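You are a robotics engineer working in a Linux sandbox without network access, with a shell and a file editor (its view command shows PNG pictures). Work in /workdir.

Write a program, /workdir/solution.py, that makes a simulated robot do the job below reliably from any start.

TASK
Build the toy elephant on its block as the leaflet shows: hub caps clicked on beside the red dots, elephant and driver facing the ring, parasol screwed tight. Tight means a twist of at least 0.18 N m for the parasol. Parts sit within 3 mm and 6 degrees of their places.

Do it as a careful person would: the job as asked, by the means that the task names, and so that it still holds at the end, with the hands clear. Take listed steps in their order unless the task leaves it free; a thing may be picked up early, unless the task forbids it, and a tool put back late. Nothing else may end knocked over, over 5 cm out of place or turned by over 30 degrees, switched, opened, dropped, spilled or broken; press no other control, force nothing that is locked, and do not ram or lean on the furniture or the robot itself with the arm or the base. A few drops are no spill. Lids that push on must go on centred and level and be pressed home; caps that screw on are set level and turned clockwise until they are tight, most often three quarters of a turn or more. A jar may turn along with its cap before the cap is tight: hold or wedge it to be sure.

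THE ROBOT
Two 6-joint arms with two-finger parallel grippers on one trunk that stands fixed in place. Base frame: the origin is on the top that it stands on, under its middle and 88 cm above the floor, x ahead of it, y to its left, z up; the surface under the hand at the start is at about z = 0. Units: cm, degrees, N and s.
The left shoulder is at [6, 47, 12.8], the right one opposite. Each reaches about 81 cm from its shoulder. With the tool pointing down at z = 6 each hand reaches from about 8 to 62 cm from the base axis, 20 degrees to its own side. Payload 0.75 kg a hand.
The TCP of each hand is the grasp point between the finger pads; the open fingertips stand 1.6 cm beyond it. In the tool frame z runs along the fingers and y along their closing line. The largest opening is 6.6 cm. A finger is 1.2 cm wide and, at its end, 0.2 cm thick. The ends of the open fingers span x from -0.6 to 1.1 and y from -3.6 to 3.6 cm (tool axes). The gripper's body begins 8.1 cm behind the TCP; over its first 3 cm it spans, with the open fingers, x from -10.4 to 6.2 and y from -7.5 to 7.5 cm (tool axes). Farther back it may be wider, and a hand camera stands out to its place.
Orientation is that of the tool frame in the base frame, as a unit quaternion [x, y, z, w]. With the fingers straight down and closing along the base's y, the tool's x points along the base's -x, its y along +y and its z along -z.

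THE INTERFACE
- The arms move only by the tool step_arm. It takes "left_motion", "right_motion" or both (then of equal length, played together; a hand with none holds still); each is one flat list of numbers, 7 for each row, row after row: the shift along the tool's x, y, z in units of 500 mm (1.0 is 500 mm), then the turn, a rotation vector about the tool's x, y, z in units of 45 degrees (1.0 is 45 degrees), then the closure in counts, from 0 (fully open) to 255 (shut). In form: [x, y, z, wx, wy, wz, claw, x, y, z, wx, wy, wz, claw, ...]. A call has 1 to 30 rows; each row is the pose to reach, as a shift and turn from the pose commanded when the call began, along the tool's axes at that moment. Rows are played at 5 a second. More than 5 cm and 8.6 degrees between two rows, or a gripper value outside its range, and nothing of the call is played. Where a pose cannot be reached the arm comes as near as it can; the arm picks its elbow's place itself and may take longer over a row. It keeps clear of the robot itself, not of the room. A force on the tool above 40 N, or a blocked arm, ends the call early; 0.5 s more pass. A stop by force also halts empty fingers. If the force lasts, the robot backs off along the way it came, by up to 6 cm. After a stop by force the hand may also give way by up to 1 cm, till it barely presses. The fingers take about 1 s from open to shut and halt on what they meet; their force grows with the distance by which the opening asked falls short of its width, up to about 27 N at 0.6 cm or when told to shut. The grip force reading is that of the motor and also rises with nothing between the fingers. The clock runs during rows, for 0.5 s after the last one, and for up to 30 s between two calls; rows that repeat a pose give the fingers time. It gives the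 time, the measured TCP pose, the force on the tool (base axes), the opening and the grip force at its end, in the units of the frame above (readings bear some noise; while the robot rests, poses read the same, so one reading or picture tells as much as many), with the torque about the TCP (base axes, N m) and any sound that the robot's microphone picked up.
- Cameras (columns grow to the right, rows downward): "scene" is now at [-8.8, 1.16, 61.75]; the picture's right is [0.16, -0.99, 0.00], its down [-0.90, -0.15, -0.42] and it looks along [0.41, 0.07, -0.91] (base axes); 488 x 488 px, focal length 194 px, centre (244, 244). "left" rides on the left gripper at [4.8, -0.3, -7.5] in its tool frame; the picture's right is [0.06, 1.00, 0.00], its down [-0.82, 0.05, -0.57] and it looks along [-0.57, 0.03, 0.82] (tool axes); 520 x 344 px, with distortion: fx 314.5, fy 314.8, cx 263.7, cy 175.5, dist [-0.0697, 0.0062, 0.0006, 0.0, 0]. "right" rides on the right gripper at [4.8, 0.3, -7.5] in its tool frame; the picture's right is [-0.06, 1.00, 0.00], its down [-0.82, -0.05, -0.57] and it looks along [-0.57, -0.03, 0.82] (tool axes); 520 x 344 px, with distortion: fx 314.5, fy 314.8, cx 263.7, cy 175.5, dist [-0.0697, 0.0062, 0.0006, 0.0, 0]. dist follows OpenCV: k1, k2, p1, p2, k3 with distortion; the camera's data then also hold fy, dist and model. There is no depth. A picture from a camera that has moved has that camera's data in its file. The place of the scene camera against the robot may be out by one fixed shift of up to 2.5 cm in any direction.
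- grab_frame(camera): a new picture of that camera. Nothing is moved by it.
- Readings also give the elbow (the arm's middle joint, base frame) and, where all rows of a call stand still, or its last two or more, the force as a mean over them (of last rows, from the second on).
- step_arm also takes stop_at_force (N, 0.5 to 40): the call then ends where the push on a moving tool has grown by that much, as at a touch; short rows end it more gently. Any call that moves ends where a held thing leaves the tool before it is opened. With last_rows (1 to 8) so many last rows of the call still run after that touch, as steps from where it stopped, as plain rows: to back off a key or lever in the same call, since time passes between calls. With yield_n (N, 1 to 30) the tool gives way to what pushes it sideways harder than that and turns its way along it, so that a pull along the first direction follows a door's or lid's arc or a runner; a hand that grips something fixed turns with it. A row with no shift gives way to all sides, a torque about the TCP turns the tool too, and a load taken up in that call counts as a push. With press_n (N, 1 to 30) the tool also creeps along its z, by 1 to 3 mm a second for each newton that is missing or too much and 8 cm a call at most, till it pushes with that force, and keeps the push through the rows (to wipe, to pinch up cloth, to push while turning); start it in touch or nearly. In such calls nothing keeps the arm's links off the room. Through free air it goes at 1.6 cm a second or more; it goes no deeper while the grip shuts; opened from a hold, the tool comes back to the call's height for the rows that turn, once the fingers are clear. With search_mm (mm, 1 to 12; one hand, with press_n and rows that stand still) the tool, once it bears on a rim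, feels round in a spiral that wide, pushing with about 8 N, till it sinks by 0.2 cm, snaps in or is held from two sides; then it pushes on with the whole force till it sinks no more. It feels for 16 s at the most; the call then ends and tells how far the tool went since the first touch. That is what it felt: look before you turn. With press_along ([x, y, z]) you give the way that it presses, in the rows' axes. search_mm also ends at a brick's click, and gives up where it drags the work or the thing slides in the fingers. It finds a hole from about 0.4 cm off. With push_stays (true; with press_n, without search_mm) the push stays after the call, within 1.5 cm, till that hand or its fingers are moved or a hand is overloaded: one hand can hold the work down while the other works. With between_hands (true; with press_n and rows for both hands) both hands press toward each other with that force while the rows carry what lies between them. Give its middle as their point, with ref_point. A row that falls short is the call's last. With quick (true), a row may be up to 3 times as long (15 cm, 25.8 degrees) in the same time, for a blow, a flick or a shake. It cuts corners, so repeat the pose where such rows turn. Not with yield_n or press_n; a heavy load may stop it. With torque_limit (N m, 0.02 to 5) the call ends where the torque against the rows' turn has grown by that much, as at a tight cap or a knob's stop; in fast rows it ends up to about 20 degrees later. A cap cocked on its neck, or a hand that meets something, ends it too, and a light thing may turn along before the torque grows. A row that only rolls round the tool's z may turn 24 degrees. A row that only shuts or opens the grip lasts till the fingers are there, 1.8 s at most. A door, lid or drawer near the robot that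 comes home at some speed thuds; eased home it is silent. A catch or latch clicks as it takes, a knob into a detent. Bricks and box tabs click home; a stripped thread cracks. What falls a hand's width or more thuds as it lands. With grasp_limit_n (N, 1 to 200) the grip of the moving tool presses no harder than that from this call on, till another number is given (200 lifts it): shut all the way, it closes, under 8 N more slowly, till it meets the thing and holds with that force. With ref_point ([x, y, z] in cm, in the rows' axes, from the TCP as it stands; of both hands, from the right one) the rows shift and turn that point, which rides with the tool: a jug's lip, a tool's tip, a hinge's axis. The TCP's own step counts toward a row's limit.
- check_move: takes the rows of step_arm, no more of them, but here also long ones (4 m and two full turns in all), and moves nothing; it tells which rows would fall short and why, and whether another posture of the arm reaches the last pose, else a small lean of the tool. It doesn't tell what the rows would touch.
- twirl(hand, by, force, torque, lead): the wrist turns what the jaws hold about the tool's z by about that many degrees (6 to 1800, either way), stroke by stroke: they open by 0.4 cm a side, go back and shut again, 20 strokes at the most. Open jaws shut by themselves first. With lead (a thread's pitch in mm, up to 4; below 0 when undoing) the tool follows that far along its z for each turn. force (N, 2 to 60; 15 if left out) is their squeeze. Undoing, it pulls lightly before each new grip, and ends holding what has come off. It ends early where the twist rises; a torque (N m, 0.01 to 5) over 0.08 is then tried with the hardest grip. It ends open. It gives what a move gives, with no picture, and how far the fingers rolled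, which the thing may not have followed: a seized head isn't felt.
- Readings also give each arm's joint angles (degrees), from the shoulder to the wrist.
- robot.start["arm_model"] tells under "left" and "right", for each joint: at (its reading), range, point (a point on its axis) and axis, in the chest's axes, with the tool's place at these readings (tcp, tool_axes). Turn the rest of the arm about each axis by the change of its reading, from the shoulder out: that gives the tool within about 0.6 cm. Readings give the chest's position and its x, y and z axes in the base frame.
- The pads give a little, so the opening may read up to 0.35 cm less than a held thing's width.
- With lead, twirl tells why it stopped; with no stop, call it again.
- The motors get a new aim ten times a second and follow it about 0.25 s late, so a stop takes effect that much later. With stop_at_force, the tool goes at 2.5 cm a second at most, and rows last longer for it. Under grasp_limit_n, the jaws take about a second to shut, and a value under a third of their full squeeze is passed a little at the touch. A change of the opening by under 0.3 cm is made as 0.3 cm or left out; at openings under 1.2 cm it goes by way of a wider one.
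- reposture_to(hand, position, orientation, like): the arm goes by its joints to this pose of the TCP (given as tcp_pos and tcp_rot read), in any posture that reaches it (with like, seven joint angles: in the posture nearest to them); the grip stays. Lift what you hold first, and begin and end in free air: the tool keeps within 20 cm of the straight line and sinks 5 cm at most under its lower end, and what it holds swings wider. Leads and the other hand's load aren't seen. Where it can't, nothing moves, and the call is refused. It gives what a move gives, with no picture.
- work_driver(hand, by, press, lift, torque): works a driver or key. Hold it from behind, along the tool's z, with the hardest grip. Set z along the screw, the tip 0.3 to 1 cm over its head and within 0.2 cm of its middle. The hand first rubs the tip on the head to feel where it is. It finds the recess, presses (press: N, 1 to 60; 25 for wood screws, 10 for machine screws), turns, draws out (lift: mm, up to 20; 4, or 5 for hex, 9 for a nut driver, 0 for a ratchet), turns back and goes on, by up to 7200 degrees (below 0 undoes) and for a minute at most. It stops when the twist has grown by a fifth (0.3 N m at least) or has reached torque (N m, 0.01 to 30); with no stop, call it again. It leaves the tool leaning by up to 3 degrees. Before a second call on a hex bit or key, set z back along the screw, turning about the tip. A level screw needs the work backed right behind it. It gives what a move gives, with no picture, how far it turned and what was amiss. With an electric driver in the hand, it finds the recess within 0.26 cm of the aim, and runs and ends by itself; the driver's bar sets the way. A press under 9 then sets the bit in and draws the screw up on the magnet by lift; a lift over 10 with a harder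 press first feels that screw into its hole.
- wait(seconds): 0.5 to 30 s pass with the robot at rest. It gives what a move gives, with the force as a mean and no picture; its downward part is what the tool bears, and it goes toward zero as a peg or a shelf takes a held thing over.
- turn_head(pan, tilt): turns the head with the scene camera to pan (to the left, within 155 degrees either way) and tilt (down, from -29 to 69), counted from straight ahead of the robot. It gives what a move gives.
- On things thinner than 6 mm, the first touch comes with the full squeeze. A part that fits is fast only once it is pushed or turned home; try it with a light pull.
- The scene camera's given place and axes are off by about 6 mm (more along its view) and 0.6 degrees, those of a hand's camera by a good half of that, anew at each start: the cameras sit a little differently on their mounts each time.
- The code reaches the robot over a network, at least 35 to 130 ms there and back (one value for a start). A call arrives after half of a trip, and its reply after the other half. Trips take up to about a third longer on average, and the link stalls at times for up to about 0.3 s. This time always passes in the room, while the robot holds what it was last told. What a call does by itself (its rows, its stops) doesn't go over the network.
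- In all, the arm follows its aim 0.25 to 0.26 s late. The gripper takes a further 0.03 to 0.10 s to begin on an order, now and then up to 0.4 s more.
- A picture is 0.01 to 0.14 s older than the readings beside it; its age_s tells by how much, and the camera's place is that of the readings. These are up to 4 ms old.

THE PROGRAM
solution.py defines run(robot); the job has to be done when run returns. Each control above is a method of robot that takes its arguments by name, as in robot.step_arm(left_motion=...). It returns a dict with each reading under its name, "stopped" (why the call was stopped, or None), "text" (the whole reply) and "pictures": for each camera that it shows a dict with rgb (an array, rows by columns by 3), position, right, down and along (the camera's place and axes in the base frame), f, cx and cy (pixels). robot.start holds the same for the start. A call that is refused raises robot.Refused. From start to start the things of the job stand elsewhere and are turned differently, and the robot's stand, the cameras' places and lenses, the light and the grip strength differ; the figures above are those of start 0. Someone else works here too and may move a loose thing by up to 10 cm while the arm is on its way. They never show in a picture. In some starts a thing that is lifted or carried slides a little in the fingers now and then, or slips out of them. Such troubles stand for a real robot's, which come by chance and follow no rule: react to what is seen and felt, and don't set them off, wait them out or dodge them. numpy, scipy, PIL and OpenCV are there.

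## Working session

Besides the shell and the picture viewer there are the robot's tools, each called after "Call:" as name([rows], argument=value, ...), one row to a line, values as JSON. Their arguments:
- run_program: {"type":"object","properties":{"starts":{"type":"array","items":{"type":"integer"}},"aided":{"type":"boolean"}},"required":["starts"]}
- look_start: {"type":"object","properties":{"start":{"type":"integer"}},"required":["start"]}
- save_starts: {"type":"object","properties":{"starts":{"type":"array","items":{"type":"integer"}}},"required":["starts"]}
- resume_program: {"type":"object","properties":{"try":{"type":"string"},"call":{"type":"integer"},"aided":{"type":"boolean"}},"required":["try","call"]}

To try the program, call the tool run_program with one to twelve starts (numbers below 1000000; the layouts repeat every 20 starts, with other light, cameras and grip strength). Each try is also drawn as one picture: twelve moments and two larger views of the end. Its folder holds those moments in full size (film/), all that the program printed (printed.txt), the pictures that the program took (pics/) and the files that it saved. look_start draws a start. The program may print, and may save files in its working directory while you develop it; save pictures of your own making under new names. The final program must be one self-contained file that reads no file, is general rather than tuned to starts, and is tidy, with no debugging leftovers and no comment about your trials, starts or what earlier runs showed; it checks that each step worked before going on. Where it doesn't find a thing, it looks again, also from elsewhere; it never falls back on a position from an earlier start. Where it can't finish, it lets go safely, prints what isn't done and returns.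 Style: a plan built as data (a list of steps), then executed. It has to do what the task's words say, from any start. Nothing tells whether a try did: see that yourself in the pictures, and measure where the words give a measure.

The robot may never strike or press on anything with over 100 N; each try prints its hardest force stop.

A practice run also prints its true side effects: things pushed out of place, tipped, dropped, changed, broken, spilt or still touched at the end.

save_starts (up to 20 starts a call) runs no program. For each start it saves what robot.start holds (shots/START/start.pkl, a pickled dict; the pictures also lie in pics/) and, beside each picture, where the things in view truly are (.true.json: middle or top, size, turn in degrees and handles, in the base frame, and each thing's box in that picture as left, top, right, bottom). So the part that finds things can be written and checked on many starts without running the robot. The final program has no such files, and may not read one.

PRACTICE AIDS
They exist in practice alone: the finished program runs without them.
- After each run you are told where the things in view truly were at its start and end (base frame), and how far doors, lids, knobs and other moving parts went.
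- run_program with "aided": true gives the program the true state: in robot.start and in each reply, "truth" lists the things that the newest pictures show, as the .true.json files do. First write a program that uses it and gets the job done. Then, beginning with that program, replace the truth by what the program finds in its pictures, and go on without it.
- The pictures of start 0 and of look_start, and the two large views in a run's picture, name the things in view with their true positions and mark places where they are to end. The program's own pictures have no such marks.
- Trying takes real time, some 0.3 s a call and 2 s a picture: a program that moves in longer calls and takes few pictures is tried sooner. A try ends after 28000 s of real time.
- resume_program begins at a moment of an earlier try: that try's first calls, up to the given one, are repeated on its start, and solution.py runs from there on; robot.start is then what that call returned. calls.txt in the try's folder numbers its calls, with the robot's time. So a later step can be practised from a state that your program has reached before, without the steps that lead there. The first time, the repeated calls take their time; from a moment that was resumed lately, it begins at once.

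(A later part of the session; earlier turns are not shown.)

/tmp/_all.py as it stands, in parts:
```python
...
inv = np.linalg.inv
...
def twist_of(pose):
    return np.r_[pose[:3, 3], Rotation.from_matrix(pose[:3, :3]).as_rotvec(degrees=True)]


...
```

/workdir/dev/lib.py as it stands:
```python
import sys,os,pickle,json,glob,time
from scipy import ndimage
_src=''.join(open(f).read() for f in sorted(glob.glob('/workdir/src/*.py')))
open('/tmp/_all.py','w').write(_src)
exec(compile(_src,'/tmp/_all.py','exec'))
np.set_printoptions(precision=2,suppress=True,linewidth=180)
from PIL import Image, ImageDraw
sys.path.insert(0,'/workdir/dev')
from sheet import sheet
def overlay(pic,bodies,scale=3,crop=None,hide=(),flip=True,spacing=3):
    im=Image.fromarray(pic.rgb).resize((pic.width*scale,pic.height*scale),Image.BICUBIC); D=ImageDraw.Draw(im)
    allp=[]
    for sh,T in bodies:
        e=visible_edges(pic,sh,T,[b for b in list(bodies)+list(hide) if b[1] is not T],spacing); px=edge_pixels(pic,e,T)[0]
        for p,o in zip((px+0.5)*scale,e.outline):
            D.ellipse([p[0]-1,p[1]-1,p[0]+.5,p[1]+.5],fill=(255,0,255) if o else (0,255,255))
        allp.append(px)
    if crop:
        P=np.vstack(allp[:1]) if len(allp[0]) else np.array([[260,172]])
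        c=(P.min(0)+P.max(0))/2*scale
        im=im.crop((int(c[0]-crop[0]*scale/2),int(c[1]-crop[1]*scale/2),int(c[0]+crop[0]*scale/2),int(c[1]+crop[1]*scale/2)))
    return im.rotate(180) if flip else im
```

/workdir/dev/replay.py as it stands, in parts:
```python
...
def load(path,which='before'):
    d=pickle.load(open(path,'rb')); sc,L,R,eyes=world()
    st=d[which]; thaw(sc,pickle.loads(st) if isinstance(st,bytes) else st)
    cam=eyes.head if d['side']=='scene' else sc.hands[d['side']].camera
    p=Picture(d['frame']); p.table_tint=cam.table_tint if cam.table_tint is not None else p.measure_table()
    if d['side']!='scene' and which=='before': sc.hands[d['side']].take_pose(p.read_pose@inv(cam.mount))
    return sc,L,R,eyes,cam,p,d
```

```bash
cd /workdir && cat src/e_belief.py src/f_scene.py
```

```text
# ---------------------------------------------------------------- what is known, and how well


def spread_of(shifts, turns, axes=np.eye(3)):
    """The covariance of a pose, from standard deviations along and about three axes."""
    return block_diag(*(axes @ np.diag(np.broadcast_to(v, 3) ** 2.0) @ axes.T for v in (shifts, turns)))


def spread_about(point, spread):
    """The covariance of a pose that strays so much about one of its points."""
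    lever = adjoint(shift(point))
    return lever @ spread @ lever.T


class Node:
    """A pose in its parent's frame, or in the base frame."""

    def __init__(self, local=np.eye(4), parent=None):
        self.local, self.parent, self.slot = local, parent, None

    @property
    def pose(self):
        return self.local if self.parent is None else self.parent.pose @ self.local

    def effect(self):
        return np.eye(6)

    def correct(self, change):
        self.local = self.local @ nudge(change)


class Linkage(Node):
    """An arm whose joints truly stand at fixed offsets from their readings."""

    def __init__(self, side):
        super().__init__()
        self.side, self.joints, self.offsets = side, np.zeros(6), np.zeros(6)

    def effect(self):
        return jacobian(self.side, self.joints + self.offsets)

    def correct(self, change):
        self.offsets = self.offsets + change
        self.local = tool_pose(self.side, self.joints + self.offsets)


class Belief:
    """A Kalman filter over a tree of poses: the arms, the cameras and the things."""

    def __init__(self):
        self.nodes, self.cov = [], np.zeros((0, 0))

    def add(self, node, spread=np.zeros((6, 6))):
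        node.slot = slice(len(self.cov), len(self.cov) + 6)
        self.nodes.append(node)
        self.cov = block_diag(self.cov, spread)
        return node

    def slopes(self, node):
        """How a node's pose, along its own axes, depends on every unknown."""
        if node is None:
            return np.zeros((6, len(self.cov)))
        slopes = adjoint(inv(node.local)) @ self.slopes(node.parent)
        slopes[:, node.slot] += node.effect()
        return slopes

    def relative(self, base, node):
        """A node's pose in another's frame, how it depends on the unknowns, and its covariance."""
        pose = node.pose if base is None else inv(base.pose) @ node.pose
        slopes = self.slopes(node) - adjoint(inv(pose)) @ self.slopes(base)
        return pose, slopes, slopes @ self.cov @ slopes.T

    def learn(self, slopes, before, change, after):
        """Takes in that a quantity of covariance `before` was found changed, with covariance `after`."""
        gain = self.cov @ np.linalg.solve(before, slopes).T
        self.cov = self.cov - gain @ (before - after) @ gain.T
        self.cov = (self.cov + self.cov.T) / 2
        for node in self.nodes:
            node.correct(gain[node.slot] @ change)

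    def constrain(self, base, node, twists, values, noise):
        """Takes in that some combinations of a node's shift and turn against another have these values."""
        slopes = np.atleast_2d(twists) @ self.relative(base, node)[1]
        noise = np.diag(np.broadcast_to(noise, len(slopes)) ** 2.0)
        self.learn(slopes, slopes @ self.cov @ slopes.T + noise, np.atleast_1d(values), 0 * noise)

    def loosen(self, node, spread):
        self.cov[node.slot, node.slot] += spread

    def fade(self, node, kept, spread):
        """Lets a node drift back toward its parent's pose and its usual covariance."""
        node.local = nudge(twist_of(node.local) * kept)
        self.cov[node.slot] *= kept
        self.cov[:, node.slot] *= kept
        self.loosen(node, spread * (1 - kept ** 2))

    def reset(self, node, parent, local, spread):
        node.parent, node.local = parent, local
        self.cov[node.slot] = self.cov[:, node.slot] = 0
        self.loosen(node, spread)

    def attach(self, node, parent):
        """From now on the node rides with this parent."""
        local, slopes, _ = self.relative(parent, node)
        change = np.eye(len(self.cov))
        change[node.slot] = slopes
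        node.parent, node.local, self.cov = parent, local, change @ self.cov @ change.T


# ---------------------------------------------------------------- fitting a shape to a picture

Fit = namedtuple("Fit", "change spread share support points")


def pixel_slopes(picture, points, pose):
    """How the pixels of a shape's points move with its shift and turn."""
    moves = np.concatenate([np.broadcast_to(np.eye(3), (len(points), 3, 3)),
                            np.radians(np.cross(np.eye(3), points[:, None]))], 1)
    moved = picture.project(apply(pose, points[:, None] + moves * 1e-3))
    return np.swapaxes(moved - picture.project(apply(pose, points))[:, None], 1, 2) / 1e-3


def viewing_error(shape, pose):
    """The part of a fit's error that more edge points do not average out."""
    ray = inv(pose)[:3, 3] - shape.middle
    spread = spread_of(0.0008 * norm(ray), 0.1 + 0.25 / shape.radius)
    spread[:3, :3] += np.outer(ray, ray) * (0.002 + 0.004 / shape.radius) ** 2
    return spread_about(shape.middle, spread)


def align(picture, shape, pose, spread, others):
    """Fits a shape to the picture's edges, from a pose in the camera's frame with this covariance."""
    change, left = np.zeros(6), spread
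    sway = pixel_slopes(picture, shape.middle[None], pose)[0]
    stray = np.sqrt(np.trace(sway @ spread @ sway.T) / 2)
    if stray > 5:
        distance = norm(apply(pose, shape.middle))
        matcher = Matcher(picture, shape, distance, shadow(picture, others, 0, distance - shape.radius))
        slid = matcher.slide(pose, 3.5 * stray)[2]
        moved = np.diff(picture.project(np.array([apply(p, shape.middle) for p in (pose, slid)])), axis=0)[0]
        gain = spread @ sway.T @ inv(sway @ spread @ sway.T + np.eye(2) * (1 + matcher.cell) ** 2)
        change, left = gain @ moved, spread - gain @ sway @ spread
    firmness = block_diag(inv(spread), 1 / 0.3 ** 2)
    random = np.random.default_rng(0)
    for _ in range(6):
        here = pose @ nudge(change)
        edges = visible_edges(picture, shape, here, others)
        if len(edges.points) < 12:
            return Fit(change, spread, 0.0, 0.0, len(edges.points))
        pixels, normals = edge_pixels(picture, edges, here)
        slopes = np.einsum("na,nak->nk", normals, pixel_slopes(picture, edges.points, here))
        stray = np.sqrt(np.percentile(((slopes @ left) * slopes).sum(1), 80))
        offsets, strength, brighter = find_edges(picture, edges, pixels, normals, int(np.clip(2.8 * stray + 2, 3, 16)))
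        offsets = offsets + (slopes @ change)[:, None]
        width = max(0.7, 0.45 * stray)
        starts = change + random.multivariate_normal(np.zeros(6), left, 400 if stray > 1 else 1, method="eigh")
        starts[0] = change
        few = slice(None, None, len(pixels) // 200 + 1)
        misses = offsets[few] - (starts @ slopes[few].T)[..., None]
        scores = np.log(0.15 + (strength[few] * np.exp(-0.5 * (misses / width) ** 2)).sum(2)) @ edges.weights[few]
        tries = [climb(np.r_[start, 0], firmness, slopes, edges.weights, offsets, strength, brighter, width)
                 for start in starts[np.argsort(-scores)[:5]]]
        _, state, information, support = max(tries, key=lambda result: result[0])
        moved, change = np.percentile(abs(slopes @ (state[:6] - change)), 90), state[:6]
        after = inv(information)[:6, :6]
        if stray < 1.2 and moved < 0.7:
            break
        left = left * min(0.25, (max(moved, 0.5) / stray / 2) ** 2) + after
    return Fit(change, after, support / edges.weights.sum(), support, len(edges.points))


def climb(state, firmness, slopes, weights, offsets, strength, brighter, width):
    """Moves a pose onto the nearest suitable edges; its seventh number is how far bright areas bleed out."""
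    for width in np.geomspace(width, 0.7, 7):
        misses = offsets + brighter * state[6] - (slopes @ state[:6])[:, None]
        shares = strength * np.exp(-0.5 * (misses / width) ** 2)
        total = shares.sum(1) + 1e-12
        trust = weights * total / (total + 0.1)
        rows = np.c_[slopes, -(shares * brighter).sum(1) / total]
        pull = rows.T * trust / (3 * width ** 2)
        information = firmness + pull @ rows
        state = state + np.linalg.solve(information, pull @ ((shares * misses).sum(1) / total) - firmness @ state)
    score = weights @ np.log(1 + total / 0.1) / 3 - state @ firmness @ state / 2
    return score, state, information, trust.sum()


# ---------------------------------------------------------------- the things on the table

# spins: how many turns about z look alike (0 for a round thing); ups: the ways up that it can rest.
Kind = namedtuple("Kind", "solids spins ups")
KINDS = {
    "leaflet": Kind(leaflet_solids, 1, [Z]),
    "block": Kind(stand_solids, 1, [Z]),
    "cart": Kind(cart_solids, 1, [Z]),
    "rest": Kind(rest_solids, 1, [Z]),
    "rack": Kind(rack_solids, 1, [Z]),
    "holder": Kind(holder_solids, 4, [Z]),
    "elephant": Kind(elephant_solids, 1, [Z, (0.1, 1, 0), (0.1, -1, 0)]),
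    "saddle": Kind(saddle_solids, 2, [Z, -Z, X, Y]),
    "parasol": Kind(parasol_solids, 0, [X, (0.64, 0, -0.77), (0.94, 0, 0.35)]),
    "seat": Kind(seat_solids, 0, [Z, -Z, (1, 0, 0.17)]),
    "driver": Kind(driver_solids, 1, [Z, -X, (-0.5, 0.87, 0), (-0.5, -0.87, 0), (0.97, 0, 0.25)]),
    "axle": Kind(axle_solids, 0, [(0.97, 0, -0.25), Z]),
    "wheel": Kind(wheel_solids, 0, [Z, X]),
    "cap": Kind(cap_solids, 0, [X, Z]),
}

# Where the fixtures hold the parts: the fixture, the part's pose in it, and its play in cm and degrees.
ENDS = {"front": -1, "rear": 1}
NESTS = {"cart": ("block", np.eye(4), (0.1, 0.08, 0.02), (0.1, 0.1, 0.8)),
         "parasol": ("holder", shift(0, 0, 0.62), (0.08, 0.08, 0.04), (2, 2, 0))}
for end, sign in ENDS.items():
    NESTS[f"{end} axle"] = ("rest", shift(-4.0, 3.4 * sign, 3.0) @ ry(90), (0.04, 0.06, 0.25), (0.8, 0.8, 0))
    NESTS[f"{end} wheel"] = ("rack", shift(3.0, 3.4 * sign, 3.0) @ ry(90), (0.06, 0.1, 0.12), (2, 2.5, 0))
    NESTS[f"{end} cap"] = ("rack", shift(-2.42, 3.4 * sign, 3.0) @ ry(-90), (0.05, 0.06, 0.15), (2, 1, 0))


class Thing(Node):
    def __init__(self, name):
        super().__init__()
        self.name, self.kind = name, KINDS[name.split()[-1]]
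        self.shape = shape_of(self.kind.solids)
        self.found, self.new, self.confirmed, self.fit = False, True, False, None

    @property
    def middle(self):
        return apply(self.pose, self.shape.middle)

    def resting(self, up):
        """Its pose on the table with this way up, and with its middle over the origin."""
        pose = turn_onto(up, Z) if angle_between(up, Z) < 179 else rx(180)
        return shift(*-apply(pose, self.shape.middle)[:2], -apply(pose, self.shape.vertices)[:, 2].min()) @ pose

    def on_table(self, pose, aside, yaw):
        """The covariance of this pose on the table, when it may have slid and turned so much."""
        upright = self.kind.ups[0] is Z and pose[2, 2] > 0.99
        height, tilt = (0.02, 0.15) if upright else (0.1, 4)
        return spread_about(self.shape.middle, spread_of((aside, aside, height), (tilt, tilt, yaw), pose[:3, :3].T))


class Camera(Node):
    """A camera on its mount, which sits a little off the place that the robot reports."""

    def __init__(self, name, mount, parent=None):
        super().__init__(mount, parent)
        self.name, self.mount, self.table_tint = name, mount, None


class Scene(Belief):
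    """The things, the hands and the cameras, as the pictures have shown them."""

    def __init__(self):
        super().__init__()
        self.hands = {}
        names = ["leaflet", "block", "rest", "rack", "elephant", "saddle", "holder", "parasol", "seat", "driver"]
        names += [name for name in NESTS if name not in names]
        self.things = {name: self.add(Thing(name)) for name in names}

    def __getitem__(self, name):
        return self.things[name]

    def family(self, thing):
        """A thing and all that rides on it."""
        riders = [other for other in self.things.values() if other.parent is thing and other.found]
        return [thing] + [member for rider in riders for member in self.family(rider)]

    def forget(self, thing):
        """Takes a thing, and all that it holds, as no longer found."""
        for member in self.family(thing):
            member.found = member.confirmed = False

    def obstacles(self, but=()):
        """The robot's mast and the things that are found, as (shape, pose)."""
        things = [thing for thing in self.things.values() if thing.found and thing not in but]
        return [(shape_of(mast_solids), np.eye(4)), *((thing.shape, thing.pose) for thing in things)]

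    def bodies(self, camera, but=(), everything=False):
        """All that may hide something from a camera, as (shape, pose in the camera's frame)."""
        bodies = self.obstacles(but)
        for hand in self.hands.values():
            bodies.append((hand.fingers, hand.tool.pose))
            if hand.camera is not camera:
                bodies.append((shape_of(hand_solids), hand.tool.pose))
        view = inv(camera.pose)
        return [(shape, view @ pose) for shape, pose in bodies
                if everything or apply(view @ pose, shape.middle)[2] > -shape.radius]

    def fit(self, camera, picture, node, shape, others, slack):
        """Fits a node's shape to a picture; gives the fit and a function that takes it in."""
        pose, slopes, spread = self.relative(camera, node)
        spread = spread + viewing_error(shape, pose) + slack
        fit = align(picture, shape, pose, spread, others)

        def accept():
            self.loosen(node, slack)
            self.learn(slopes, spread, fit.change, fit.spread)
        return fit, accept

    def measure(self, camera, picture, thing, slack=None):
        """Whether a picture shows the thing where it should be; None if too little of it could show."""
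        others = self.bodies(camera, [thing])
        fit, accept = self.fit(camera, picture, thing, thing.shape, others, 0)
        if slack is not None and fit.share < SURE_SHARE:
            loose, accept_loose = self.fit(camera, picture, thing, thing.shape, others, slack)
            if loose.share > fit.share + 0.07:
                fit, accept = loose, accept_loose
        thing.fit = fit
        if fit.points < 25:
            return None
        if fit.share > LEAST_SHARE:
            accept()
        return fit.share > LEAST_SHARE

    def in_view(self, camera, picture, farthest):
        """The things near enough to be measured in a picture, the largest first."""
        sizes = {}
        for thing in self.things.values():
            middle = apply(inv(camera.pose), thing.middle)
            size = thing.shape.radius / norm(middle) * picture.focal[0]
            if thing.found and 2 < middle[2] < farthest and picture.inside(picture.project(middle), -size / 3):
                sizes[thing] = size
        return sorted(sizes, key=sizes.get, reverse=True)

    def match(self, camera, picture, thing, riders, near):
        """The best match for a thing that holds these riders, in all of a picture that nothing else explains."""
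        shape = Shape(*thing.shape.solids,
                      *(placed(local, solid) for rider, local in riders for solid in rider.shape.solids))
        others = self.bodies(camera, [thing, *(rider for rider, _ in riders)])
        taken = shadow(picture, others, 1) | ~picture.table_area(camera.pose)
        view, matches, trials = inv(camera.pose), [], []
        rests = [rz(yaw) @ thing.resting(up) for up in thing.kind.ups
                 for spins in [thing.kind.spins if abs(up[2]) == 1 else 1]
                 for yaw in (np.arange(0, 360 / spins, 15) if spins else [0])]
        for place, distance in seeds(picture, camera.pose, shape, taken, near):
            matcher = Matcher(picture, shape, distance, taken)
            reach = 0.7 * shape.radius / distance * picture.focal[0] + 2
            matches += [matcher.slide_level(camera.pose, shift(*place[:2], 0) @ rest, reach) for rest in rests]
        for score, pose in sorted(matches, key=lambda match: -match[0]):
            if len(trials) < 6 and score > 0 and all(apart(pose, trial.pose) for trial in trials):
                spread = thing.on_table(pose, 0.006 * norm(pose[:3, 3] - camera.pose[:3, 3]), 6)
                fit = align(picture, shape, view @ pose, spread + 9 * viewing_error(shape, view @ pose), others)
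                tiny = shape.radius / norm(pose[:3, 3] - camera.pose[:3, 3]) * picture.focal[0] < 9
                usual = 1.0 if angle_between(pose[2, :3], thing.kind.ups[0]) < 5 or not thing.new else 0.7
                trials.append(Match(score * usual * (0.25 if tiny else fit.share ** 2), pose, fit, riders, tiny))
        return max(trials, key=lambda trial: trial.score, default=None)

    def search(self, camera, picture, thing, near=None):
        """Looks for a thing anywhere on the table, or near some place."""
        nested = [(self[name], nest[1]) for name, nest in NESTS.items()
                  if nest[0] == thing.name and (self[name].new or self[name].parent is thing)]
        choices = [nested] + [[]] * (thing.name == "holder" and bool(nested))
        matches = [self.match(camera, picture, thing, choice, near) for choice in choices]
        best = max(filter(None, matches), key=lambda match: match.score, default=None)
        if best is None or (best.fit.share < LEAST_SHARE and not best.tiny):
            return False
        self.reset(thing, None, best.pose, thing.on_table(best.pose, 10, 30))
        pose, slopes, before = self.relative(camera, thing)
        gain = before @ inv(before + best.fit.spread + viewing_error(thing.shape, pose))
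        self.learn(slopes, before + 1e-8 * np.eye(6), gain @ best.fit.change, before - gain @ before)
        thing.found, thing.new, thing.fit = True, False, best.fit
        for rider, _ in nested:
            rider.found, rider.new, rider.parent = False, True, None
        for rider, local in best.riders:
            self.reset(rider, thing, local, spread_of(*NESTS[rider.name][2:]))
            rider.found, rider.new = True, False
        return True


Match = namedtuple("Match", "score pose fit riders tiny")
SURE_SHARE, LEAST_SHARE = 0.5, 0.38


def apart(pose, other):
    step = twist_of(inv(pose) @ other)
    return norm(step[:3]) > 1.5 or norm(step[3:]) > 25


def seeds(picture, camera, shape, taken, near):
    """Places on the table where a picture has unexplained patches of a shape's colours, with their distances."""
    shares = np.bincount(shape.skin[1], minlength=8) / len(shape.skin[1])
    colours = [colour for colour in range(HOLE) if shares[colour] > 0.1]
    evidence = picture.likeness[colours].max(0) * ~taken
    height = shape.middle[2] - shape.vertices[:, 2].min()
    size = shape.radius / camera[2, 3] * picture.focal[0] * 0.8
    evidence = cv2.GaussianBlur(evidence, (0, 0), max(size / 2.5, 1)) - cv2.GaussianBlur(evidence, (0, 0), size)
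    found, best = [], evidence.max()
    for _ in range(30):
        _, peak, _, pixel = cv2.minMaxLoc(evidence)
        if peak < max(0.04, 0.25 * best) or len(found) == 10:
            break
        cv2.circle(evidence, pixel, int(size) + 2, 0, -1)
        place = on_level(camera, picture.rays(pixel), min(height, 4))
        if near is None or norm(place[:2] - near[0][:2]) < near[1]:
            found.append((place, norm(place - camera[:3, 3])))
    return found
```

```bash
cd /workdir && cat src/c_models.py src/c_kinematics.py; cat dev/x_job.py dev/hooks.py dev/mk.py dev/lg.sh
```

```text
# ---------------------------------------------------------------- the things' shapes


def finger_solids(opening):
    """Both fingers in the tool's frame. Each is a loop; a row holds x, z and thickness outside, then inside."""
    loop = np.array([(-0.15, 1.60, 0.16, 0.20, -0.17, 0.55), (0.85, 1.59, 0.17, 0.22, -0.17, 0.55),
                     (1.91, -3.88, 2.08, 1.02, -4.34, 1.68), (2.74, -4.75, 1.95, 1.91, -5.28, 1.71),
                     (2.75, -5.28, 1.92, 1.93, -5.44, 1.74), (2.41, -5.75, 1.89, 1.80, -5.58, 1.90),
                     (-2.80, -5.75, 1.93, -1.78, -5.55, 1.69), (-2.18, -3.88, 1.98, -1.12, -3.75, 1.67),
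                     (-1.72, -2.65, 1.63, -0.94, -3.28, 1.56)])
    x, z = loop[:, [3, 3, 0, 0]], loop[:, [4, 4, 1, 1]]
    y = opening / 2 - 0.014 + 0.105 * (1.6 - z) + loop[:, [5, 5, 2, 2]] * (0, 1, 1, 0)
    rings = np.stack([x, y, z], -1)
    return [loft(half, BLACK, closed=True) for half in (rings, rings[:, ::-1] * (1, -1, 1))]


def cart_solids():
    """From the middle of the deck's top; x points away from the ring, y away from the red dots."""
    solids = [prism(rounded(14.0, 6.4, 0.8), -0.65, 0), ring(0.79, 0.14, shift(-7.74, 0, -0.24))]
    solids += [spot(0.35, shift(x, y, 0), HOLE) for x in (-2.31, 2.69) for y in (-1.35, 1.35)]
    for x in (-4.42, 4.42):
        solids += [spot(0.39, shift(x, -2.58, 0), RED),
                   lathe([(0.72, -3.18), (0.72, 3.18)], shift(x, 0, -1.35) @ rx(90))]
        solids += [spot(0.34, shift(x, 3.18 * end, -1.35) @ rx(-90 * end), HOLE) for end in (1, -1)]
    return solids


def stand_solids():
    """The block that the cart rests on, in the frame of a cart that lies squarely on it."""
    return [box((-3.49, -3.36, -5.63), (3.49, 3.36, -0.65), colour=WOOD),
            *(box((-1.08, 3.36 * side, -5.63), (1.08, 4.05 * side, -0.22), colour=WOOD) for side in (1, -1))]


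def wheel_solids():
    """From the hub's middle, with z along the bore."""
    return [lathe([(1.95, -0.26), (2.38, -0.26), (2.38, 0.26), (1.95, 0.26)], sides=36, closed=True),
            lathe([(0.41, -0.5), (0.7, -0.5), (0.7, 0.5), (0.41, 0.5)], closed=True)]


def axle_solids():
    """From the middle of its wheel, with z toward the tip."""
    return [wheel_solids()[0], lathe([(0.7, -0.5), (0.7, 0.5)]),
            lathe([(0.29, 0.5), (0.29, 8.05), (0.22, 8.15), (0.22, 8.75), (0.17, 8.87)], sides=16)]


def cap_solids():
    """From the middle of its mouth, with z toward the closed end."""
    return [lathe([(0.79, 0), (0.79, 0.08)]),
            lathe([(0.8, 0.08), (0.8, 1.05), (0.72, 1.24), (0.55, 1.4), (0.29, 1.53)], colour=RED),
            spot(0.29, rx(180), HOLE), spot(0.28, shift(0, 0, 1.53), BRASS)]


def rest_solids():
    """The axle rest; the axles' tips point along x."""
    solids = [box((-6.0, -6.5, 0), (6.0, 6.5, 0.5), colour=WOOD)]
    for y in (-3.4, 3.4):
        solids += [box((-1.5, y + 0.38 * side, 0.5), (3.5, y + 0.89 * side, 3.14), colour=WOOD) for side in (1, -1)]
    return solids


def rack_solids():
    """The wheel rack; x points from the caps to the wheels."""
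    return [box((-5.5, -7.0, 0), (5.5, 7.0, 0.55), colour=WOOD),
            box((1.82, -6.5, 0.55), (4.25, 6.5, 1.6), colour=WOOD),
            box((-4.42, -6.5, 0.55), (-2.08, 6.5, 2.12), colour=WOOD),
            *(box((-4.3, y + 0.85 * side, 2.12), (-2.1, y + 1.1 * side, 2.35), colour=WOOD, weight=0)
              for y in (-3.4, 3.4) for side in (1, -1))]


def holder_solids():
    """The parasol's block."""
    return [box((-3.0, -3.0, 0), (3.0, 3.0, 2.0), colour=WOOD), spot(0.73, shift(0, 0, 2.0), HOLE)]


def leaflet_solids():
    """The leaning leaflet; it faces along -x."""
    return [prism([(-9.65, 0.8), (9.65, 0), (5.2, 26.5)], -21.0, 21.0, rx(90), colour=WHITE)]


def elephant_solids():
    """From the soles' level under the post; x points to the tail."""
    solids = [egg((2.06, 2.47, 4.27), shift(0.02, 0, 5.49) @ ry(90), 32),
              egg((1.7, 1.76, 1.85), shift(-5.03, 0, 6.54) @ ry(90)),
              lathe([(1.14, 7.4), (1.14, 7.83)]), lathe([(0.27, 7.83), (0.27, 9.35)], sides=12),
              lathe([(0.87, 7.9), (0.87, 8.4)], shift(-4.83, 0, 0)),
              box((-4.83 - 0.25, -0.25, 8.4), (-4.83 + 0.25, 0.25, 9.08)),
              hose([(-6.11, 0, 6.42), (-7.45, 0, 5.37), (-7.59, 0, 4.02), (-7.74, 0, 2.59), (-8.45, 0, 2.12),
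                    (-9.08, 0, 2.35), (-9.44, 0, 3.21)], (1.04, 0.78, 0.62, 0.49, 0.38, 0.34, 0.31), weight=0.5),
              hose([(4.15, 0, 6.15), (4.85, 0, 5.2), (4.81, 0, 2.85)], (0.16, 0.17, 0.22), weight=0.3)]
    for side in (1, -1):
        solids += [egg((1.64, 1.18, 0.2), shift(-3.92, 2.16 * side, 6.32) @ rz(32.0 * side) @ ry(90) @ rx(90),
                       weight=0.5),
                   hose([(-6.09, 0.94 * side, 5.52), (-6.88, 1.23 * side, 4.77), (-7.81, 1.31 * side, 4.63)],
                        (0.24, 0.19, 0.08), colour=WHITE, weight=0.3)]
        for x in (-2.5, 2.5):
            solids += [lathe([(0.87, 0), (0.87, 0.46), (0.78, 0.72), (0.83, 0.9), (0.72, 1.24), (0.82, 2.94),
                              (1.03, 4.65)], shift(x, 1.35 * side, 0), 16),
                       lathe([(0.24, -0.5), (0.29, -0.41), (0.29, 0)], shift(x, 1.35 * side, 0), 12)]
    return solids


def saddle_solids():
    """From the lower end of its hole; the flaps hang down on either side of x."""
    half = np.array([(2.8, -2.93, 2.6, -2.93), (2.8, -1.04, 2.6, -1.15), (1.39, 0.23, 1.3, 0)])
    rings = [[(-2.0, v, w), (2.0, v, w), (2.0, y, z), (-2.0, y, z)]
             for y, z, v, w in np.vstack([half, half[::-1] * (-1, 1, -1, 1)])]
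    return [loft(rings, RED), spot(0.34, shift(0, 0, 0.23), HOLE),
            *(box((-2.0, 2.6 * side, -3.2), (2.0, 2.8 * side, -2.93), weight=0.5) for side in (1, -1))]


def seat_solids():
    """From the middle of its underside."""
    return [lathe([(0.34, 0), (1.3, 0), (1.85, 0.32), (1.88, 1.7), (2.07, 1.77), (2.09, 1.97), (1.69, 1.97),
                   (1.68, 0.35), (0.34, 0.35)], sides=36, closed=True)]


def driver_solids():
    """From the middle of its underside; it faces along -x."""
    return [lathe([(0.83, 0), (0.83, 0.9)]),
            lathe([(0.82, 0.9), (0.61, 1.26), (0.59, 1.5), (0.75, 2.12), (0.72, 2.31), (0.52, 2.57), (0.3, 2.72)],
                  colour=GREEN),
            egg((0.52, 0.52, 0.54), shift(0, 0, 3.1), 16),
            egg((0.7, 0.7, 0.4), shift(0, 0, 3.55), colour=WHITE),
            hose([(-0.55, -0.68, 0.44), (-1.15, -0.66, 0.48), (-1.28, -0.33, 0.45), (-1.28, 0.33, 0.45),
                  (-1.15, 0.66, 0.48), (-0.55, 0.68, 0.44)], [0.26] * 6, weight=0.7),
            *(hose([(-0.05, 0.74 * side, 2.22), (-0.6, 0.89 * side, 1.64), (-1.24, 0.33 * side, 1.72)], [0.17] * 3,
                   weight=0.7) for side in (1, -1))]


def parasol_solids():
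    """From the mouth of its sleeve."""
    return [lathe([(0.6, 0), (0.6, 1.37), (0.3, 1.78), (0.3, 4.78)], sides=16),
            lathe([(2.4, 4.78), (2.4, 5.62)], sides=36),
            lathe([(2.4, 5.62), (1.99, 6.05), (1.33, 6.49), (0.31, 6.76)], sides=36, colour=GREEN),
            lathe([(0.24, 6.76), (0.3, 7.25), (0.05, 7.85)], sides=12, weight=0.3)]


def hand_solids():
    """The gripper's rail, motor and cameras, in the tool's frame."""
    return [box((-2.5, -7.5, -10.2), (2.5, 7.5, -7.2), colour=BLACK),
            box((-3.0, -3.0, -23.0), (3.0, 3.0, -10.2), colour=BLACK),
            box((-10.6, -2.3, -14.0), (-3.0, 2.3, -10.0), colour=BLACK),
            box((4.2, -1.2, -9.6), (6.3, 1.2, -7.4), colour=BLACK)]


def mast_solids():
    """The robot's mast and the feet of its arms, in the base frame."""
    return [lathe([(4.9, 0), (4.9, 4.5), (3.6, 4.6), (3.2, 11.0)], colour=BLACK),
            lathe([(2.1, 0), (2.1, 36.0)], shift(0, 0, 11.0) @ ry(-13), colour=BLACK),
            *(lathe([(10.3, 0), (10.3, 1.5), (6.5, 1.6), (6.5, 17.0)], shift(x, y, 0), colour=BLACK)
              for x, y, _ in SHOULDER.values())]


@lru_cache(maxsize=64)
def shape_of(solids, *sizes):
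    return Shape(*solids(*sizes))


# ---------------------------------------------------------------- the arms' geometry
# Joint angles are counted about the z, y, y, z, y and z axes of the links.

SIDES = ("left", "right")
SHOULDER = {"left": np.array([6, 47, 12.8]), "right": np.array([6, -47, 12.8])}
JOINT_AXES = (2, 1, 1, 2, 1, 2)
LINKS = np.array([(0, 0, 0), (5.955, 0, 30), (0, 0, 30), (0, 0, 0), (0, 0, 0), (0, 0, 19.98)])
JOINT_RANGE = np.array([(-76.5, 76.5), (-45, 70), (12, 158), (-170, 170), (8, 126), (-175, 175)])


def link_poses(side, joints):
    """The poses at the six joints and at the tool, for one or many sets of joint angles."""
    joints = np.radians(joints)
    pose, poses = shift(SHOULDER[side]), []
    for k, axis in enumerate(JOINT_AXES):
        spin = np.tile(np.eye(4), joints.shape[:-1] + (1, 1))
        a, b = (axis + 1) % 3, (axis + 2) % 3
        spin[..., a, a] = spin[..., b, b] = np.cos(joints[..., k])
        spin[..., b, a] = np.sin(joints[..., k])
        spin[..., a, b] = -spin[..., b, a]
        poses.append(pose @ spin)
        pose = poses[-1] @ shift(LINKS[k])
    return poses + [pose]


def tool_pose(side, joints):
    return link_poses(side, joints)[-1]


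def joints_for(side, pose):
    """The elbow-up joint angles for one or many tool poses; NaN beyond the arm's reach."""
    x, y, z = np.moveaxis(pose[..., :3, 3] - pose[..., :3, 2] * LINKS[5, 2] - SHOULDER[side], -1, 0)
    upper, lower, crook = norm(LINKS[1]), LINKS[2, 2], np.arctan2(LINKS[1, 0], LINKS[1, 2])
    cosine = (x * x + y * y + z * z - upper ** 2 - lower ** 2) / (2 * upper * lower)
    bend = np.arccos(np.where(abs(cosine) <= 1, cosine, np.nan))
    lean = np.arctan2(np.hypot(x, y), z) - np.arctan2(lower * np.sin(bend), upper + lower * cosine) - crook
    arm = np.degrees(np.stack([np.arctan2(y, x), lean, bend + crook, 0 * x, 0 * x, 0 * x], -1))
    wrist = np.swapaxes(tool_pose(side, arm), -1, -2)[..., :3, :3] @ pose[..., :3, :3]
    arm[..., 3] = np.degrees(np.arctan2(wrist[..., 1, 2], wrist[..., 0, 2]))
    arm[..., 4] = np.degrees(np.arccos(np.clip(wrist[..., 2, 2], -1, 1)))
    arm[..., 5] = np.degrees(np.arctan2(wrist[..., 2, 1], -wrist[..., 2, 0]))
    return arm


def joint_room(joints):
    """How far the joints are from the nearest end of their ranges."""
    return np.nan_to_num(np.minimum(joints - JOINT_RANGE[:, 0], JOINT_RANGE[:, 1] - joints).min(-1), nan=-99)


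def jacobian(side, joints):
    """The tool's shift and turn, along its own axes, for a degree of each joint."""
    *links, tool = link_poses(side, joints)
    axes = np.array([link[:3, axis] for link, axis in zip(links, JOINT_AXES)])
    arms = tool[:3, 3] - np.array([link[:3, 3] for link in links])
    return np.hstack([np.radians(np.cross(axes, arms)) @ tool[:3, :3], axes @ tool[:3, :3]]).T


def adjoint(pose):
    """Carries a small shift and turn from a pose's own axes to those that the pose is given in."""
    matrix = np.zeros((6, 6))
    matrix[:3, :3] = matrix[3:, 3:] = pose[:3, :3]
    matrix[:3, 3:] = np.radians(np.cross(pose[:3, 3], pose[:3, :3].T).T)
    return matrix


def _mis(b, step):
    p, base = b.scene[step.part], b.scene[step.base]
    pose = inv(base.pose) @ p.pose
    alike = min(look_alikes(p), key=lambda t: norm(twist_of(inv(step.seat @ t) @ pose)[3:]))
    off = apply(pose @ inv(alike), step.tip) - apply(step.seat, step.tip)
    _, _, cov = b.scene.relative(base, p)
    J = pose[:3, :3] @ adjoint(shift(-apply(inv(alike), step.tip)))[:3]
    return 'tip', off, 'sd', np.sqrt(np.diag(J @ cov @ J.T)), 'rot', step.seat[:3,:3] @ twist_of(inv(step.seat) @ pose @ inv(alike))[3:]
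def _after_look(self, seen, b, hand, slacks=None, **k):
    st = DEV.step
    if st and DEV.job.scene[st.part].found and norm(DEV.job.scene[st.part].pose[:3,3] - (DEV.job.scene[st.base].pose @ st.seat)[:3,3]) < st.travel + 4:
        log('   ', *_mis(DEV.job, st))
wrap_method(Eyes, 'look', _after_look)
def _after_follow(self, r, b, path, pace=1.0, free=True, **k):
    log('move', self.side, 'rows/pace', pace, 'err', (tool_pose(self.side, self.joints) - tool_pose(self.side, path[-1]))[:3, 3], 'at', self.tool.pose[:3, 3], 'F', self.force, 'op %.2f' % self.opening, *(['local', twist_of(self.held.local)] if self.held and 0 else []))
wrap_method(Hand, 'follow', _after_follow)
wrap_method(Hand, 'grip', lambda self, r, b, opening, *a, **k: log('grip', self.side, '%.2f ->' % opening, self.opening, self.reply[self.side + '_grip_force']))
wrap_method(Handler, 'grasp', None, lambda self, part, hold: log('PICK', part.name, hold.hand.side, 'cost %.1f' % hold.cost, 'lean', round(np.degrees(np.arctan2(-hold.grip.pose[0,2], -hold.grip.pose[2,2]))), 'z', (part.pose @ hold.turned @ hold.grip.pose)[:3, 2]))
def save_state(b, k):
    os.makedirs('states', exist_ok=True)
    pickle.dump(dict(scene=freeze(b.scene), start=DEV.start, k=k, calls=DEV.calls, eyes=b.eyes.finger_looks, reply={h.side: {a: v for a, v in h.reply.items() if a != 'pictures'} for h in b.hands}), open(f'states/{k}.pkl', 'wb'))
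    log('STATE', k)
def begin(robot):
    robot = Spy(robot); DEV.step = None
    if RESUME:
        st = pickle.load(open(RESUME, 'rb')); robot.start = st['start']; DEV.calls = st['calls']
    DEV.start = robot.start
    b = DEV.job = Builder(robot, PLAN)
    if RESUME:
        thaw(b.scene, st['scene']); b.eyes.finger_looks = st['eyes']
        for h in b.hands: h.reply = st['reply'][h.side]
        return b, st['k']
    for h in b.hands: h.take_aim()
    b.eyes.survey()
    return b, 0
def run(robot):
    try:
        b, first = begin(robot)
        for k in range(first, LAST):
            save_state(b, k); DEV.step = PLAN[k]
            if k in SKIP: continue
            b.fit(PLAN[k]); print(PLAN[k].part, np.round(b.misfit(PLAN[k]), 2), 'call', DEV.calls)
        save_state(b, LAST)
    except Exception:
        log(traceback.format_exc()); print(traceback.format_exc()[-300:])
DEV.trace = open('trace.pkl', 'wb')
def _after_play(self, r, b, aims, **k):
    pickle.dump(dict(call=DEV.calls, side=self.side, done=r, aim=np.array(self.aim), last=np.array(aims[-1]), first=np.array(aims[0]), n=len(aims), q=self.joints.copy(), F=self.force, M=np.array(self.reply[self.side + '_torque']), held=self.held and self.held.name, lag=self.lag.copy()), DEV.trace); DEV.trace.flush()
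wrap_method(Hand, 'play', _after_play)
# ======== development hooks (never part of the final program)
import pickle, time, os, sys, traceback
np.set_printoptions(precision=2, suppress=True, linewidth=200)
LOG = open('log.txt', 'w', buffering=1)
def log(*a): print(f'[{DEV.calls} {DEV.clock:.0f}]', *a, file=LOG)
class DEV:
    calls = 0; clock = 0; looks = 0; job = None; cpu = 0
class Spy:
    def __init__(s, robot): s.r = robot; s.start = robot.start; s.Refused = robot.Refused
    def __getattr__(s, k):
        def f(**kw):
            r = getattr(s.r, k)(**kw); DEV.calls += 1; DEV.clock = r.get('clock', DEV.clock)
            known = ('stopped','text','clock','pictures','chest position','chest axes','head pan, tilt','truth','taken','stops so far')
            odd = {a: b for a, b in r.items() if a not in known and 'joints allow' not in a and not a.split('_', 1)[-1] in ('tcp_pos','tcp_rot','ft_force','torque','opening','grip_force','joint angles','elbow','mean force','mean torque')}
            if r.get('stopped') or odd: log('REPLY', k, r.get('stopped'), odd)
            if k == 'grab_frame': DEV.frame = r['pictures'][kw['camera']]
            return r
        return f
def freeze(scene):
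    idx = {id(n): i for i, n in enumerate(scene.nodes)}
    enc = lambda v: ('@node', idx[id(v)]) if isinstance(v, Node) else v
    skip = ('kind', 'shape', 'fit', 'slot', 'robot', 'scene', 'linkage', 'tool', 'camera', 'reply')
    d = lambda o: {k: enc(v) for k, v in vars(o).items() if k not in skip}
    return dict(cov=scene.cov.copy(), nodes=[d(n) for n in scene.nodes], hands={s: d(h) for s, h in scene.hands.items()})
def thaw(scene, st):
    dec = lambda v: scene.nodes[v[1]] if isinstance(v, tuple) and len(v) == 2 and isinstance(v[0], str) and v[0] == '@node' else v
    scene.cov = st['cov'].copy()
    for o, d in [*zip(scene.nodes, st['nodes']), *((scene.hands[s], st['hands'][s]) for s in SIDES)]:
        for k, v in d.items(): setattr(o, k, dec(v))
def wrap_method(cls, name, after=None, before=None):
    f = getattr(cls, name)
    def g(self, *a, **k):
        b = before(self, *a, **k) if before else None
        r = f(self, *a, **k)
        if after: after(self, r, b, *a, **k)
        return r
    setattr(cls, name, g)
def _look_before(self, hand, slacks=None, **k):
    return pickle.dumps(freeze(self.scene)), {t.name: v for t, v in (slacks or {}).items()}, time.process_time()
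def _look_after(self, seen, b, hand, slacks=None, **k):
    os.makedirs('looks', exist_ok=True)
    pickle.dump(dict(side=hand.side, before=b[0], slacks=b[1], after=freeze(self.scene), frame=DEV.frame), open(f'looks/{DEV.calls}.pkl', 'wb'))
    log('look', hand.side, ' '.join(f"{t.name.replace(' ','_')}:{t.fit.share:.2f}/{t.fit.points}{'' if v else '?' if v is None else '!'}" for t, v in seen.items()), 'cpu %.1f' % (time.process_time() - b[2]))
wrap_method(Eyes, 'look', _look_after, _look_before)
def _search_after(self, r, b, camera, picture, thing, near=None):
    log('search', camera.name, thing.name, r, *((thing.middle, 'up', thing.pose[2, :3], 'share %.2f' % thing.fit.share) if r else ()))
    os.makedirs('looks', exist_ok=True)
    pickle.dump(dict(side=camera.name, before=b, thing=thing.name, after=freeze(self), frame=DEV.frame), open(f'looks/{DEV.calls}_{thing.name.replace(" ","_")}.pkl', 'wb'))
wrap_method(Scene, 'search', _search_after, lambda self, *a, **k: pickle.dumps(freeze(self)))
_trouble_init = Trouble.__init__
def _ti(self, *a): _trouble_init(self, *a); log('TROUBLE', *a)
Trouble.__init__ = _ti
"""mk.py last [resume=run_dir:k] [skip=..] [extra files]"""
import sys,subprocess,pickle
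last=int(sys.argv[1]); res=None; skip=[]; extra=[]
for a in sys.argv[2:]:
    if a.startswith('resume='):
        d,k=a[7:].split(':'); res=f'/workdir/runs/{d}/states/{k}.pkl'; print('resume',d,'call',pickle.load(open(res,'rb'))['calls'])
    elif a.startswith('skip='): skip=list(map(int,a[5:].split(',')))
    else: extra.append(a)
open('/tmp/cfg.py','w').write(f'LAST={last}\nRESUME={res!r}\nSKIP={skip}\n')
subprocess.run(['python3','dev/build.py','dev/hooks.py','/tmp/cfg.py','dev/x_job.py',*extra])
#!/bin/bash
# lg.sh run from to : the log, with the look lines cut to the parts that matter
awk -v a=${2:-0} -v b=${3:-99999} '{n=substr($1,2)+0; if (substr($1,1,1)=="[" && n>=a && n<=b) print}' /workdir/runs/$1/log.txt | python3 -c "
import sys,re
keep=sys.argv[1].split(',') if len(sys.argv)>1 and sys.argv[1] else None
for l in sys.stdin:
    l=re.sub(r' +',' ',l.rstrip()).replace('[ ','[').replace('rows/pace ','').replace('right','R').replace('left','L').replace('front_','f').replace('rear_','r')
    if ' look ' in l:
        w=l.split(); l=' '.join(w[:4]+[x for x in w[4:-2] if not x.endswith('?') and (x.endswith('!') or keep is None or any(k in x for k in keep))])
    print(l[:210])
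" "$4"
```

```bash
cd /workdir && cat src/a_geometry.py; dev/lg.sh 021_start3 114 200 axle,wheel,cart | tail -50; ls runs
```

```text
import heapq
from collections import namedtuple
from contextlib import suppress
from functools import cached_property, lru_cache
from itertools import islice, product

import cv2
import numpy as np
from scipy.linalg import block_diag
from scipy.spatial import cKDTree
from scipy.spatial.transform import Rotation

# ---------------------------------------------------------------- geometry
# Lengths are in cm and angles in degrees. A pose is a 4 x 4 matrix.

X, Y, Z = np.eye(3)
inv = np.linalg.inv
norm = np.linalg.norm


def unit(v):
    v = np.asarray(v, float)
    return v / norm(v)


def shift(x, y=None, z=None):
    pose = np.eye(4)
    pose[:3, 3] = x if y is None else (x, y, z)
    return pose


def turn(rotvec):
    pose = np.eye(4)
    pose[:3, :3] = cv2.Rodrigues(np.radians(np.asarray(rotvec, float)))[0]
    return pose


def rx(angle):
    return turn(X * angle)


def ry(angle):
    return turn(Y * angle)


def rz(angle):
    return turn(Z * angle)


def nudge(twist):
    """The pose of a shift (first three numbers) and a rotation vector (last three)."""
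    pose = turn(twist[3:6])
    pose[:3, 3] = twist[:3]
    return pose


def twist_of(pose):
    return np.r_[pose[:3, 3], Rotation.from_matrix(pose[:3, :3]).as_rotvec(degrees=True)]


def frame(origin, z, x):
    """The pose at origin with this z axis and its x axis as near to x as can be."""
    z = unit(z)
    x = unit(np.asarray(x, float) - z * np.dot(x, z))
    pose = shift(origin)
    pose[:3, :3] = np.column_stack([x, np.cross(z, x), z])
    return pose


def apply(pose, points):
    return np.asarray(points, float) @ pose[:3, :3].T + pose[:3, 3]


def about(point, rotation):
    """This rotation, carried out about a point."""
    return shift(point) @ rotation @ shift(-np.asarray(point, float))


def heading(v):
    return np.degrees(np.arctan2(v[1], v[0]))


def angle_between(a, b):
    return np.degrees(np.arctan2(norm(np.cross(a, b)), np.dot(a, b)))


def wrap(angle):
    return (angle + 180) % 360 - 180


def turn_onto(a, b):
    """The smallest rotation that takes direction a to direction b."""
    axis = np.cross(a, b)
    return turn(axis / max(norm(axis), 1e-12) * angle_between(a, b))


[114 0] STATE 2
[114 0] PICK front wheel R cost 2.5 lean 70 z [-0.12 0.33 -0.94]
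[115 225] move L 1.0 err [-0.58 -0.03 0.57] at [27.96 46.8 30.82] F [-1.4 -0.2 0.7] op 6.59
[116 231] move R 1.0 err [-0.05 -0.21 -0.24] at [19.8 -11.67 7.49] F [-2.6 -5.2 -4.8] op 6.61
[117 231] look R fwheel:0.59/286 rwheel:0.55/179
[118 233] move R 0.3 err [-0.16 0. -0.17] at [19.31 -10.9 5.86] F [-2.5 -3.3 -2.1] op 6.61
[119 233] look R fwheel:0.56/341 rwheel:0.57/169 seat:0.36/26!
[120 235] grip R 6.60 -> 6.61 0.0
[121 237] move R 0.2 err [-0.13 0.01 -0.02] at [19.1 -10.16 3.96] F [-0.9 -0.5 -0.6] op 6.61
[122 237] look R fwheel:0.58/419 rwheel:0.53/82
[123 240] move R 0.2 err [0.01 0.11 0.05] at [19.24 -10.07 4.04] F [2. 5.4 1. ] op 6.61
[124 241] grip R 0.00 -> 4.72 21.8
[125 244] move R 0.25 err [0.07 -0.1 -0.37] at [19.33 -10.18 7.67] F [0.4 1.4 -2.3] op 4.72
[126 244] look R fwheel:0.59/515 rwheel:0.59/307
[127 248] move R 0.75 err [-0.11 0.01 -0.21] at [28.06 -3.9 6.76] F [0. 0.4 -3.1] op 4.72
[128 248] look R cart:0.60/318 faxle:0.62/75 raxle:0.64/30 fwheel:0.49/515
[128 248] tip [-1.21 0.38 2.96] sd [0.04 0.04 0.04] rot [-0.31 -0.47 -0.02]
[129 254] move L 1.0 err [0.03 0.13 -0.03] at [28.65 12.55 5.12] F [-1.2 2.9 -1.8] op 6.59
[130 254] look L cart:0.54/177 faxle:0.61/332 raxle:0.76/41 fwheel:0.76/76
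[130 254] tip [-1.2 0.34 2.99] sd [0.05 0.05 0.07] rot [-0.3 -0.28 -0.02]
[131 257] move L 0.3 err [0.15 -0.06 0.23] at [28.74 9.58 5.39] F [0.7 0.8 -0.4] op 6.59
[132 259] move L 0.3 err [0.02 -0. -0.01] at [28.62 9.64 5.15] F [-1.2 0.6 -3.2] op 6.59
[133 259] look L cart:0.59/174 faxle:0.60/417 raxle:0.63/108 fwheel:0.74/85
[133 259] tip [-1.2 0.34 2.99] sd [0.05 0.05 0.05] rot [-0.26 -0.27 -0.09]
[134 261] grip L 0.00 -> 0.0 17.0
[135 263] move L 0.12 err [0.16 0.21 -0.11] at [28.74 8.4 5.05] F [-7.1 13.9 2.5] op 0.00
[136 265] move L 0.12 err [0.1 0.2 -0.17] at [28.68 8.38 5. ] F [-7.6 19.2 2.2] op 0.00
[137 265] look R cart:0.61/310 faxle:0.66/73 raxle:0.59/31 fwheel:0.49/512
[137 265] tip [-0.11 1.61 2.67] sd [0.09 0.09 0.07] rot [-2.43 -0.27 0.32]
[137 265] TROUBLE the R hand cannot reach there
[137 265] Traceback (most recent call last):
002_start1
003_start1
004_start1
005_start1
005_start21
005_start41
006_start0
006_start21
006_start41
007_start1
007_start21
008_start1
008_start22
009_start1
009_start22
010_start1
011_start1
012_start12
012_start3
013_start3
014_start0
014_start3
015_start3
016_start3
017_start11
017_start2
017_start4
018_start3
019_start4
020_start4
021_start3
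```

```bash
cd /workdir && cat dev/replay.py dev/show.py; cat runs/021_start3/printed.txt | tail -20; ls runs/021_start3 runs/021_start3/looks
```

```text
"""offline copies of saved states"""
import sys; sys.path.insert(0,'/workdir/dev')
from lib import *
_h=open('/workdir/dev/hooks.py').read()
exec(_h[_h.index('def freeze'):_h.index('def wrap_method')])
class Fake:
    def __init__(s): s.start=pickle.load(open('/workdir/shots/0/start.pkl','rb'))
def world():
    r=Fake(); sc=Scene(); L,R=(Hand(r,sc,s) for s in SIDES); eyes=Eyes(r,sc)
    return sc,L,R,eyes
def load(path,which='before'):
    d=pickle.load(open(path,'rb')); sc,L,R,eyes=world()
    st=d[which]; thaw(sc,pickle.loads(st) if isinstance(st,bytes) else st)
    cam=eyes.head if d['side']=='scene' else sc.hands[d['side']].camera
    p=Picture(d['frame']); p.table_tint=cam.table_tint if cam.table_tint is not None else p.measure_table()
    if d['side']!='scene' and which=='before': sc.hands[d['side']].take_pose(p.read_pose@inv(cam.mount))
    return sc,L,R,eyes,cam,p,d
"""show.py run call[,call..] [things] : the looks with the fitted models drawn over them"""
exec(open('/workdir/dev/replay.py').read())
run=sys.argv[1]; calls=sys.argv[2].split(','); names=sys.argv[3].replace('_',' ').split(',') if len(sys.argv)>3 and sys.argv[3]!='-' else None
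scale=int(sys.argv[4]) if len(sys.argv)>4 else 2
crop=tuple(map(int,sys.argv[5].split(','))) if len(sys.argv)>5 else None
ims=[]
for c in calls:
    sc,L,R,eyes,cam,p,d=load(f'/workdir/runs/{run}/looks/{c}.pkl','after')
    view=inv(cam.pose)
    allb=sc.bodies(cam)
    if names==['none']: bodies=[]; 
    elif names: bodies=[b for n in names for b in allb if (n=='fingers' and b[0] is sc.hands[d['side']].fingers and np.allclose(b[1],view@sc.hands[d['side']].tool.pose)) or (n!='fingers' and b[0] is sc[n].shape and np.allclose(b[1],view@sc[n].pose))]
    else: bodies=allb
    im=overlay(p,bodies,scale,crop,[b for b in allb if all(b is not x for x in bodies)]) if bodies else Image.fromarray(p.rgb).resize((p.width*scale,p.height*scale),Image.BICUBIC).rotate(180)
    ImageDraw.Draw(im).text((4,4),c,fill=(255,255,0)); ims.append(im)
cols=max(1,min(len(ims),2100//ims[0].width)); rows=-(-len(ims)//cols)
S=Image.new('RGB',(cols*ims[0].width,rows*ims[0].height))
for k,im in enumerate(ims): S.paste(im,(k%cols*ims[0].width,k//cols*ims[0].height))
S.save('/tmp/a.png')
^^^^^^^^^^^^^^^^^^^^^^^^^^^^^
  File "solution.py", line 1253, in settle
    if not self.glide(pose, pace):
           ~~~~~~~~~~^^^^^^^^^^^^
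  File "solution.py", line 1239, in glide
    raise Trouble(f"the {self.side} hand cannot reach there")
<run_path>.Trouble: the right hand cannot reach there

runs/021_start3:
calls.txt
film
film.png
log.txt
looks
pics
printed.txt
solution.py
states
trace.pkl

runs/021_start3/looks:
117.pkl
119.pkl
122.pkl
126.pkl
128.pkl
130.pkl
133.pkl
137.pkl
```

```bash
cd /workdir && cat > /tmp/t.py <<'E'
exec(open('/workdir/dev/replay.py').read())
np.set_printoptions(precision=2,suppress=True,linewidth=200)
for c,w in (('128','after'),('130','after'),('133','after'),('137','before'),('137','after')):
    sc,L,R,eyes,cam,p,d=load(f'/workdir/runs/021_start3/looks/{c}.pkl',w)
    a=sc['front axle']; print(c,w,'axle',a.local[:3,3],a.local[:3,2],'x',a.local[:3,0],'cart',sc['cart'].local[:3,3],twist_of(sc['cart'].local)[3:], 'wheel', (inv(sc['cart'].pose)@sc['front wheel'].pose)[:3,[3,2]].T.ravel())
E
python3 /tmp/t.py; python3 dev/show.py 021_start3 128,137,130,133 - 2
```

```text
128 after axle [-4.4   3.84 -1.42] [ 0.   -1.    0.03] x [ 0.35 -0.03 -0.94] cart [0. 0. 0.] [-0.17 -0.18  0.13] wheel [-4.44 -6.5   0.16 -0.    1.   -0.04]
130 after axle [-4.4   3.87 -1.41] [ 0.   -1.    0.03] x [ 0.35 -0.03 -0.94] cart [ 0.01 -0.    0.  ] [-0.2  -0.2   0.16] wheel [-4.48 -6.5   0.16 -0.    1.   -0.04]
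133 after axle [-4.4   3.88 -1.4 ] [ 0.   -1.    0.03] x [ 0.35 -0.03 -0.94] cart [ 0.01 -0.    0.  ] [-0.23 -0.2   0.17] wheel [-4.47 -6.49  0.16 -0.    1.   -0.04]
137 before axle [-4.42  3.7  -1.35] [ 0. -1.  0.] x [1. 0. 0.] cart [ 0.01 -0.    0.  ] [-0.23 -0.2   0.17] wheel [-4.41 -6.46  0.16 -0.    1.   -0.04]
137 after axle [-4.4   3.67 -1.4 ] [ 0. -1. -0.] x [1. 0. 0.] cart [ 0.04 -0.03 -0.02] [-0.07 -0.12  0.65] wheel [-4.51 -6.43  0.21  0.    1.   -0.04]
```

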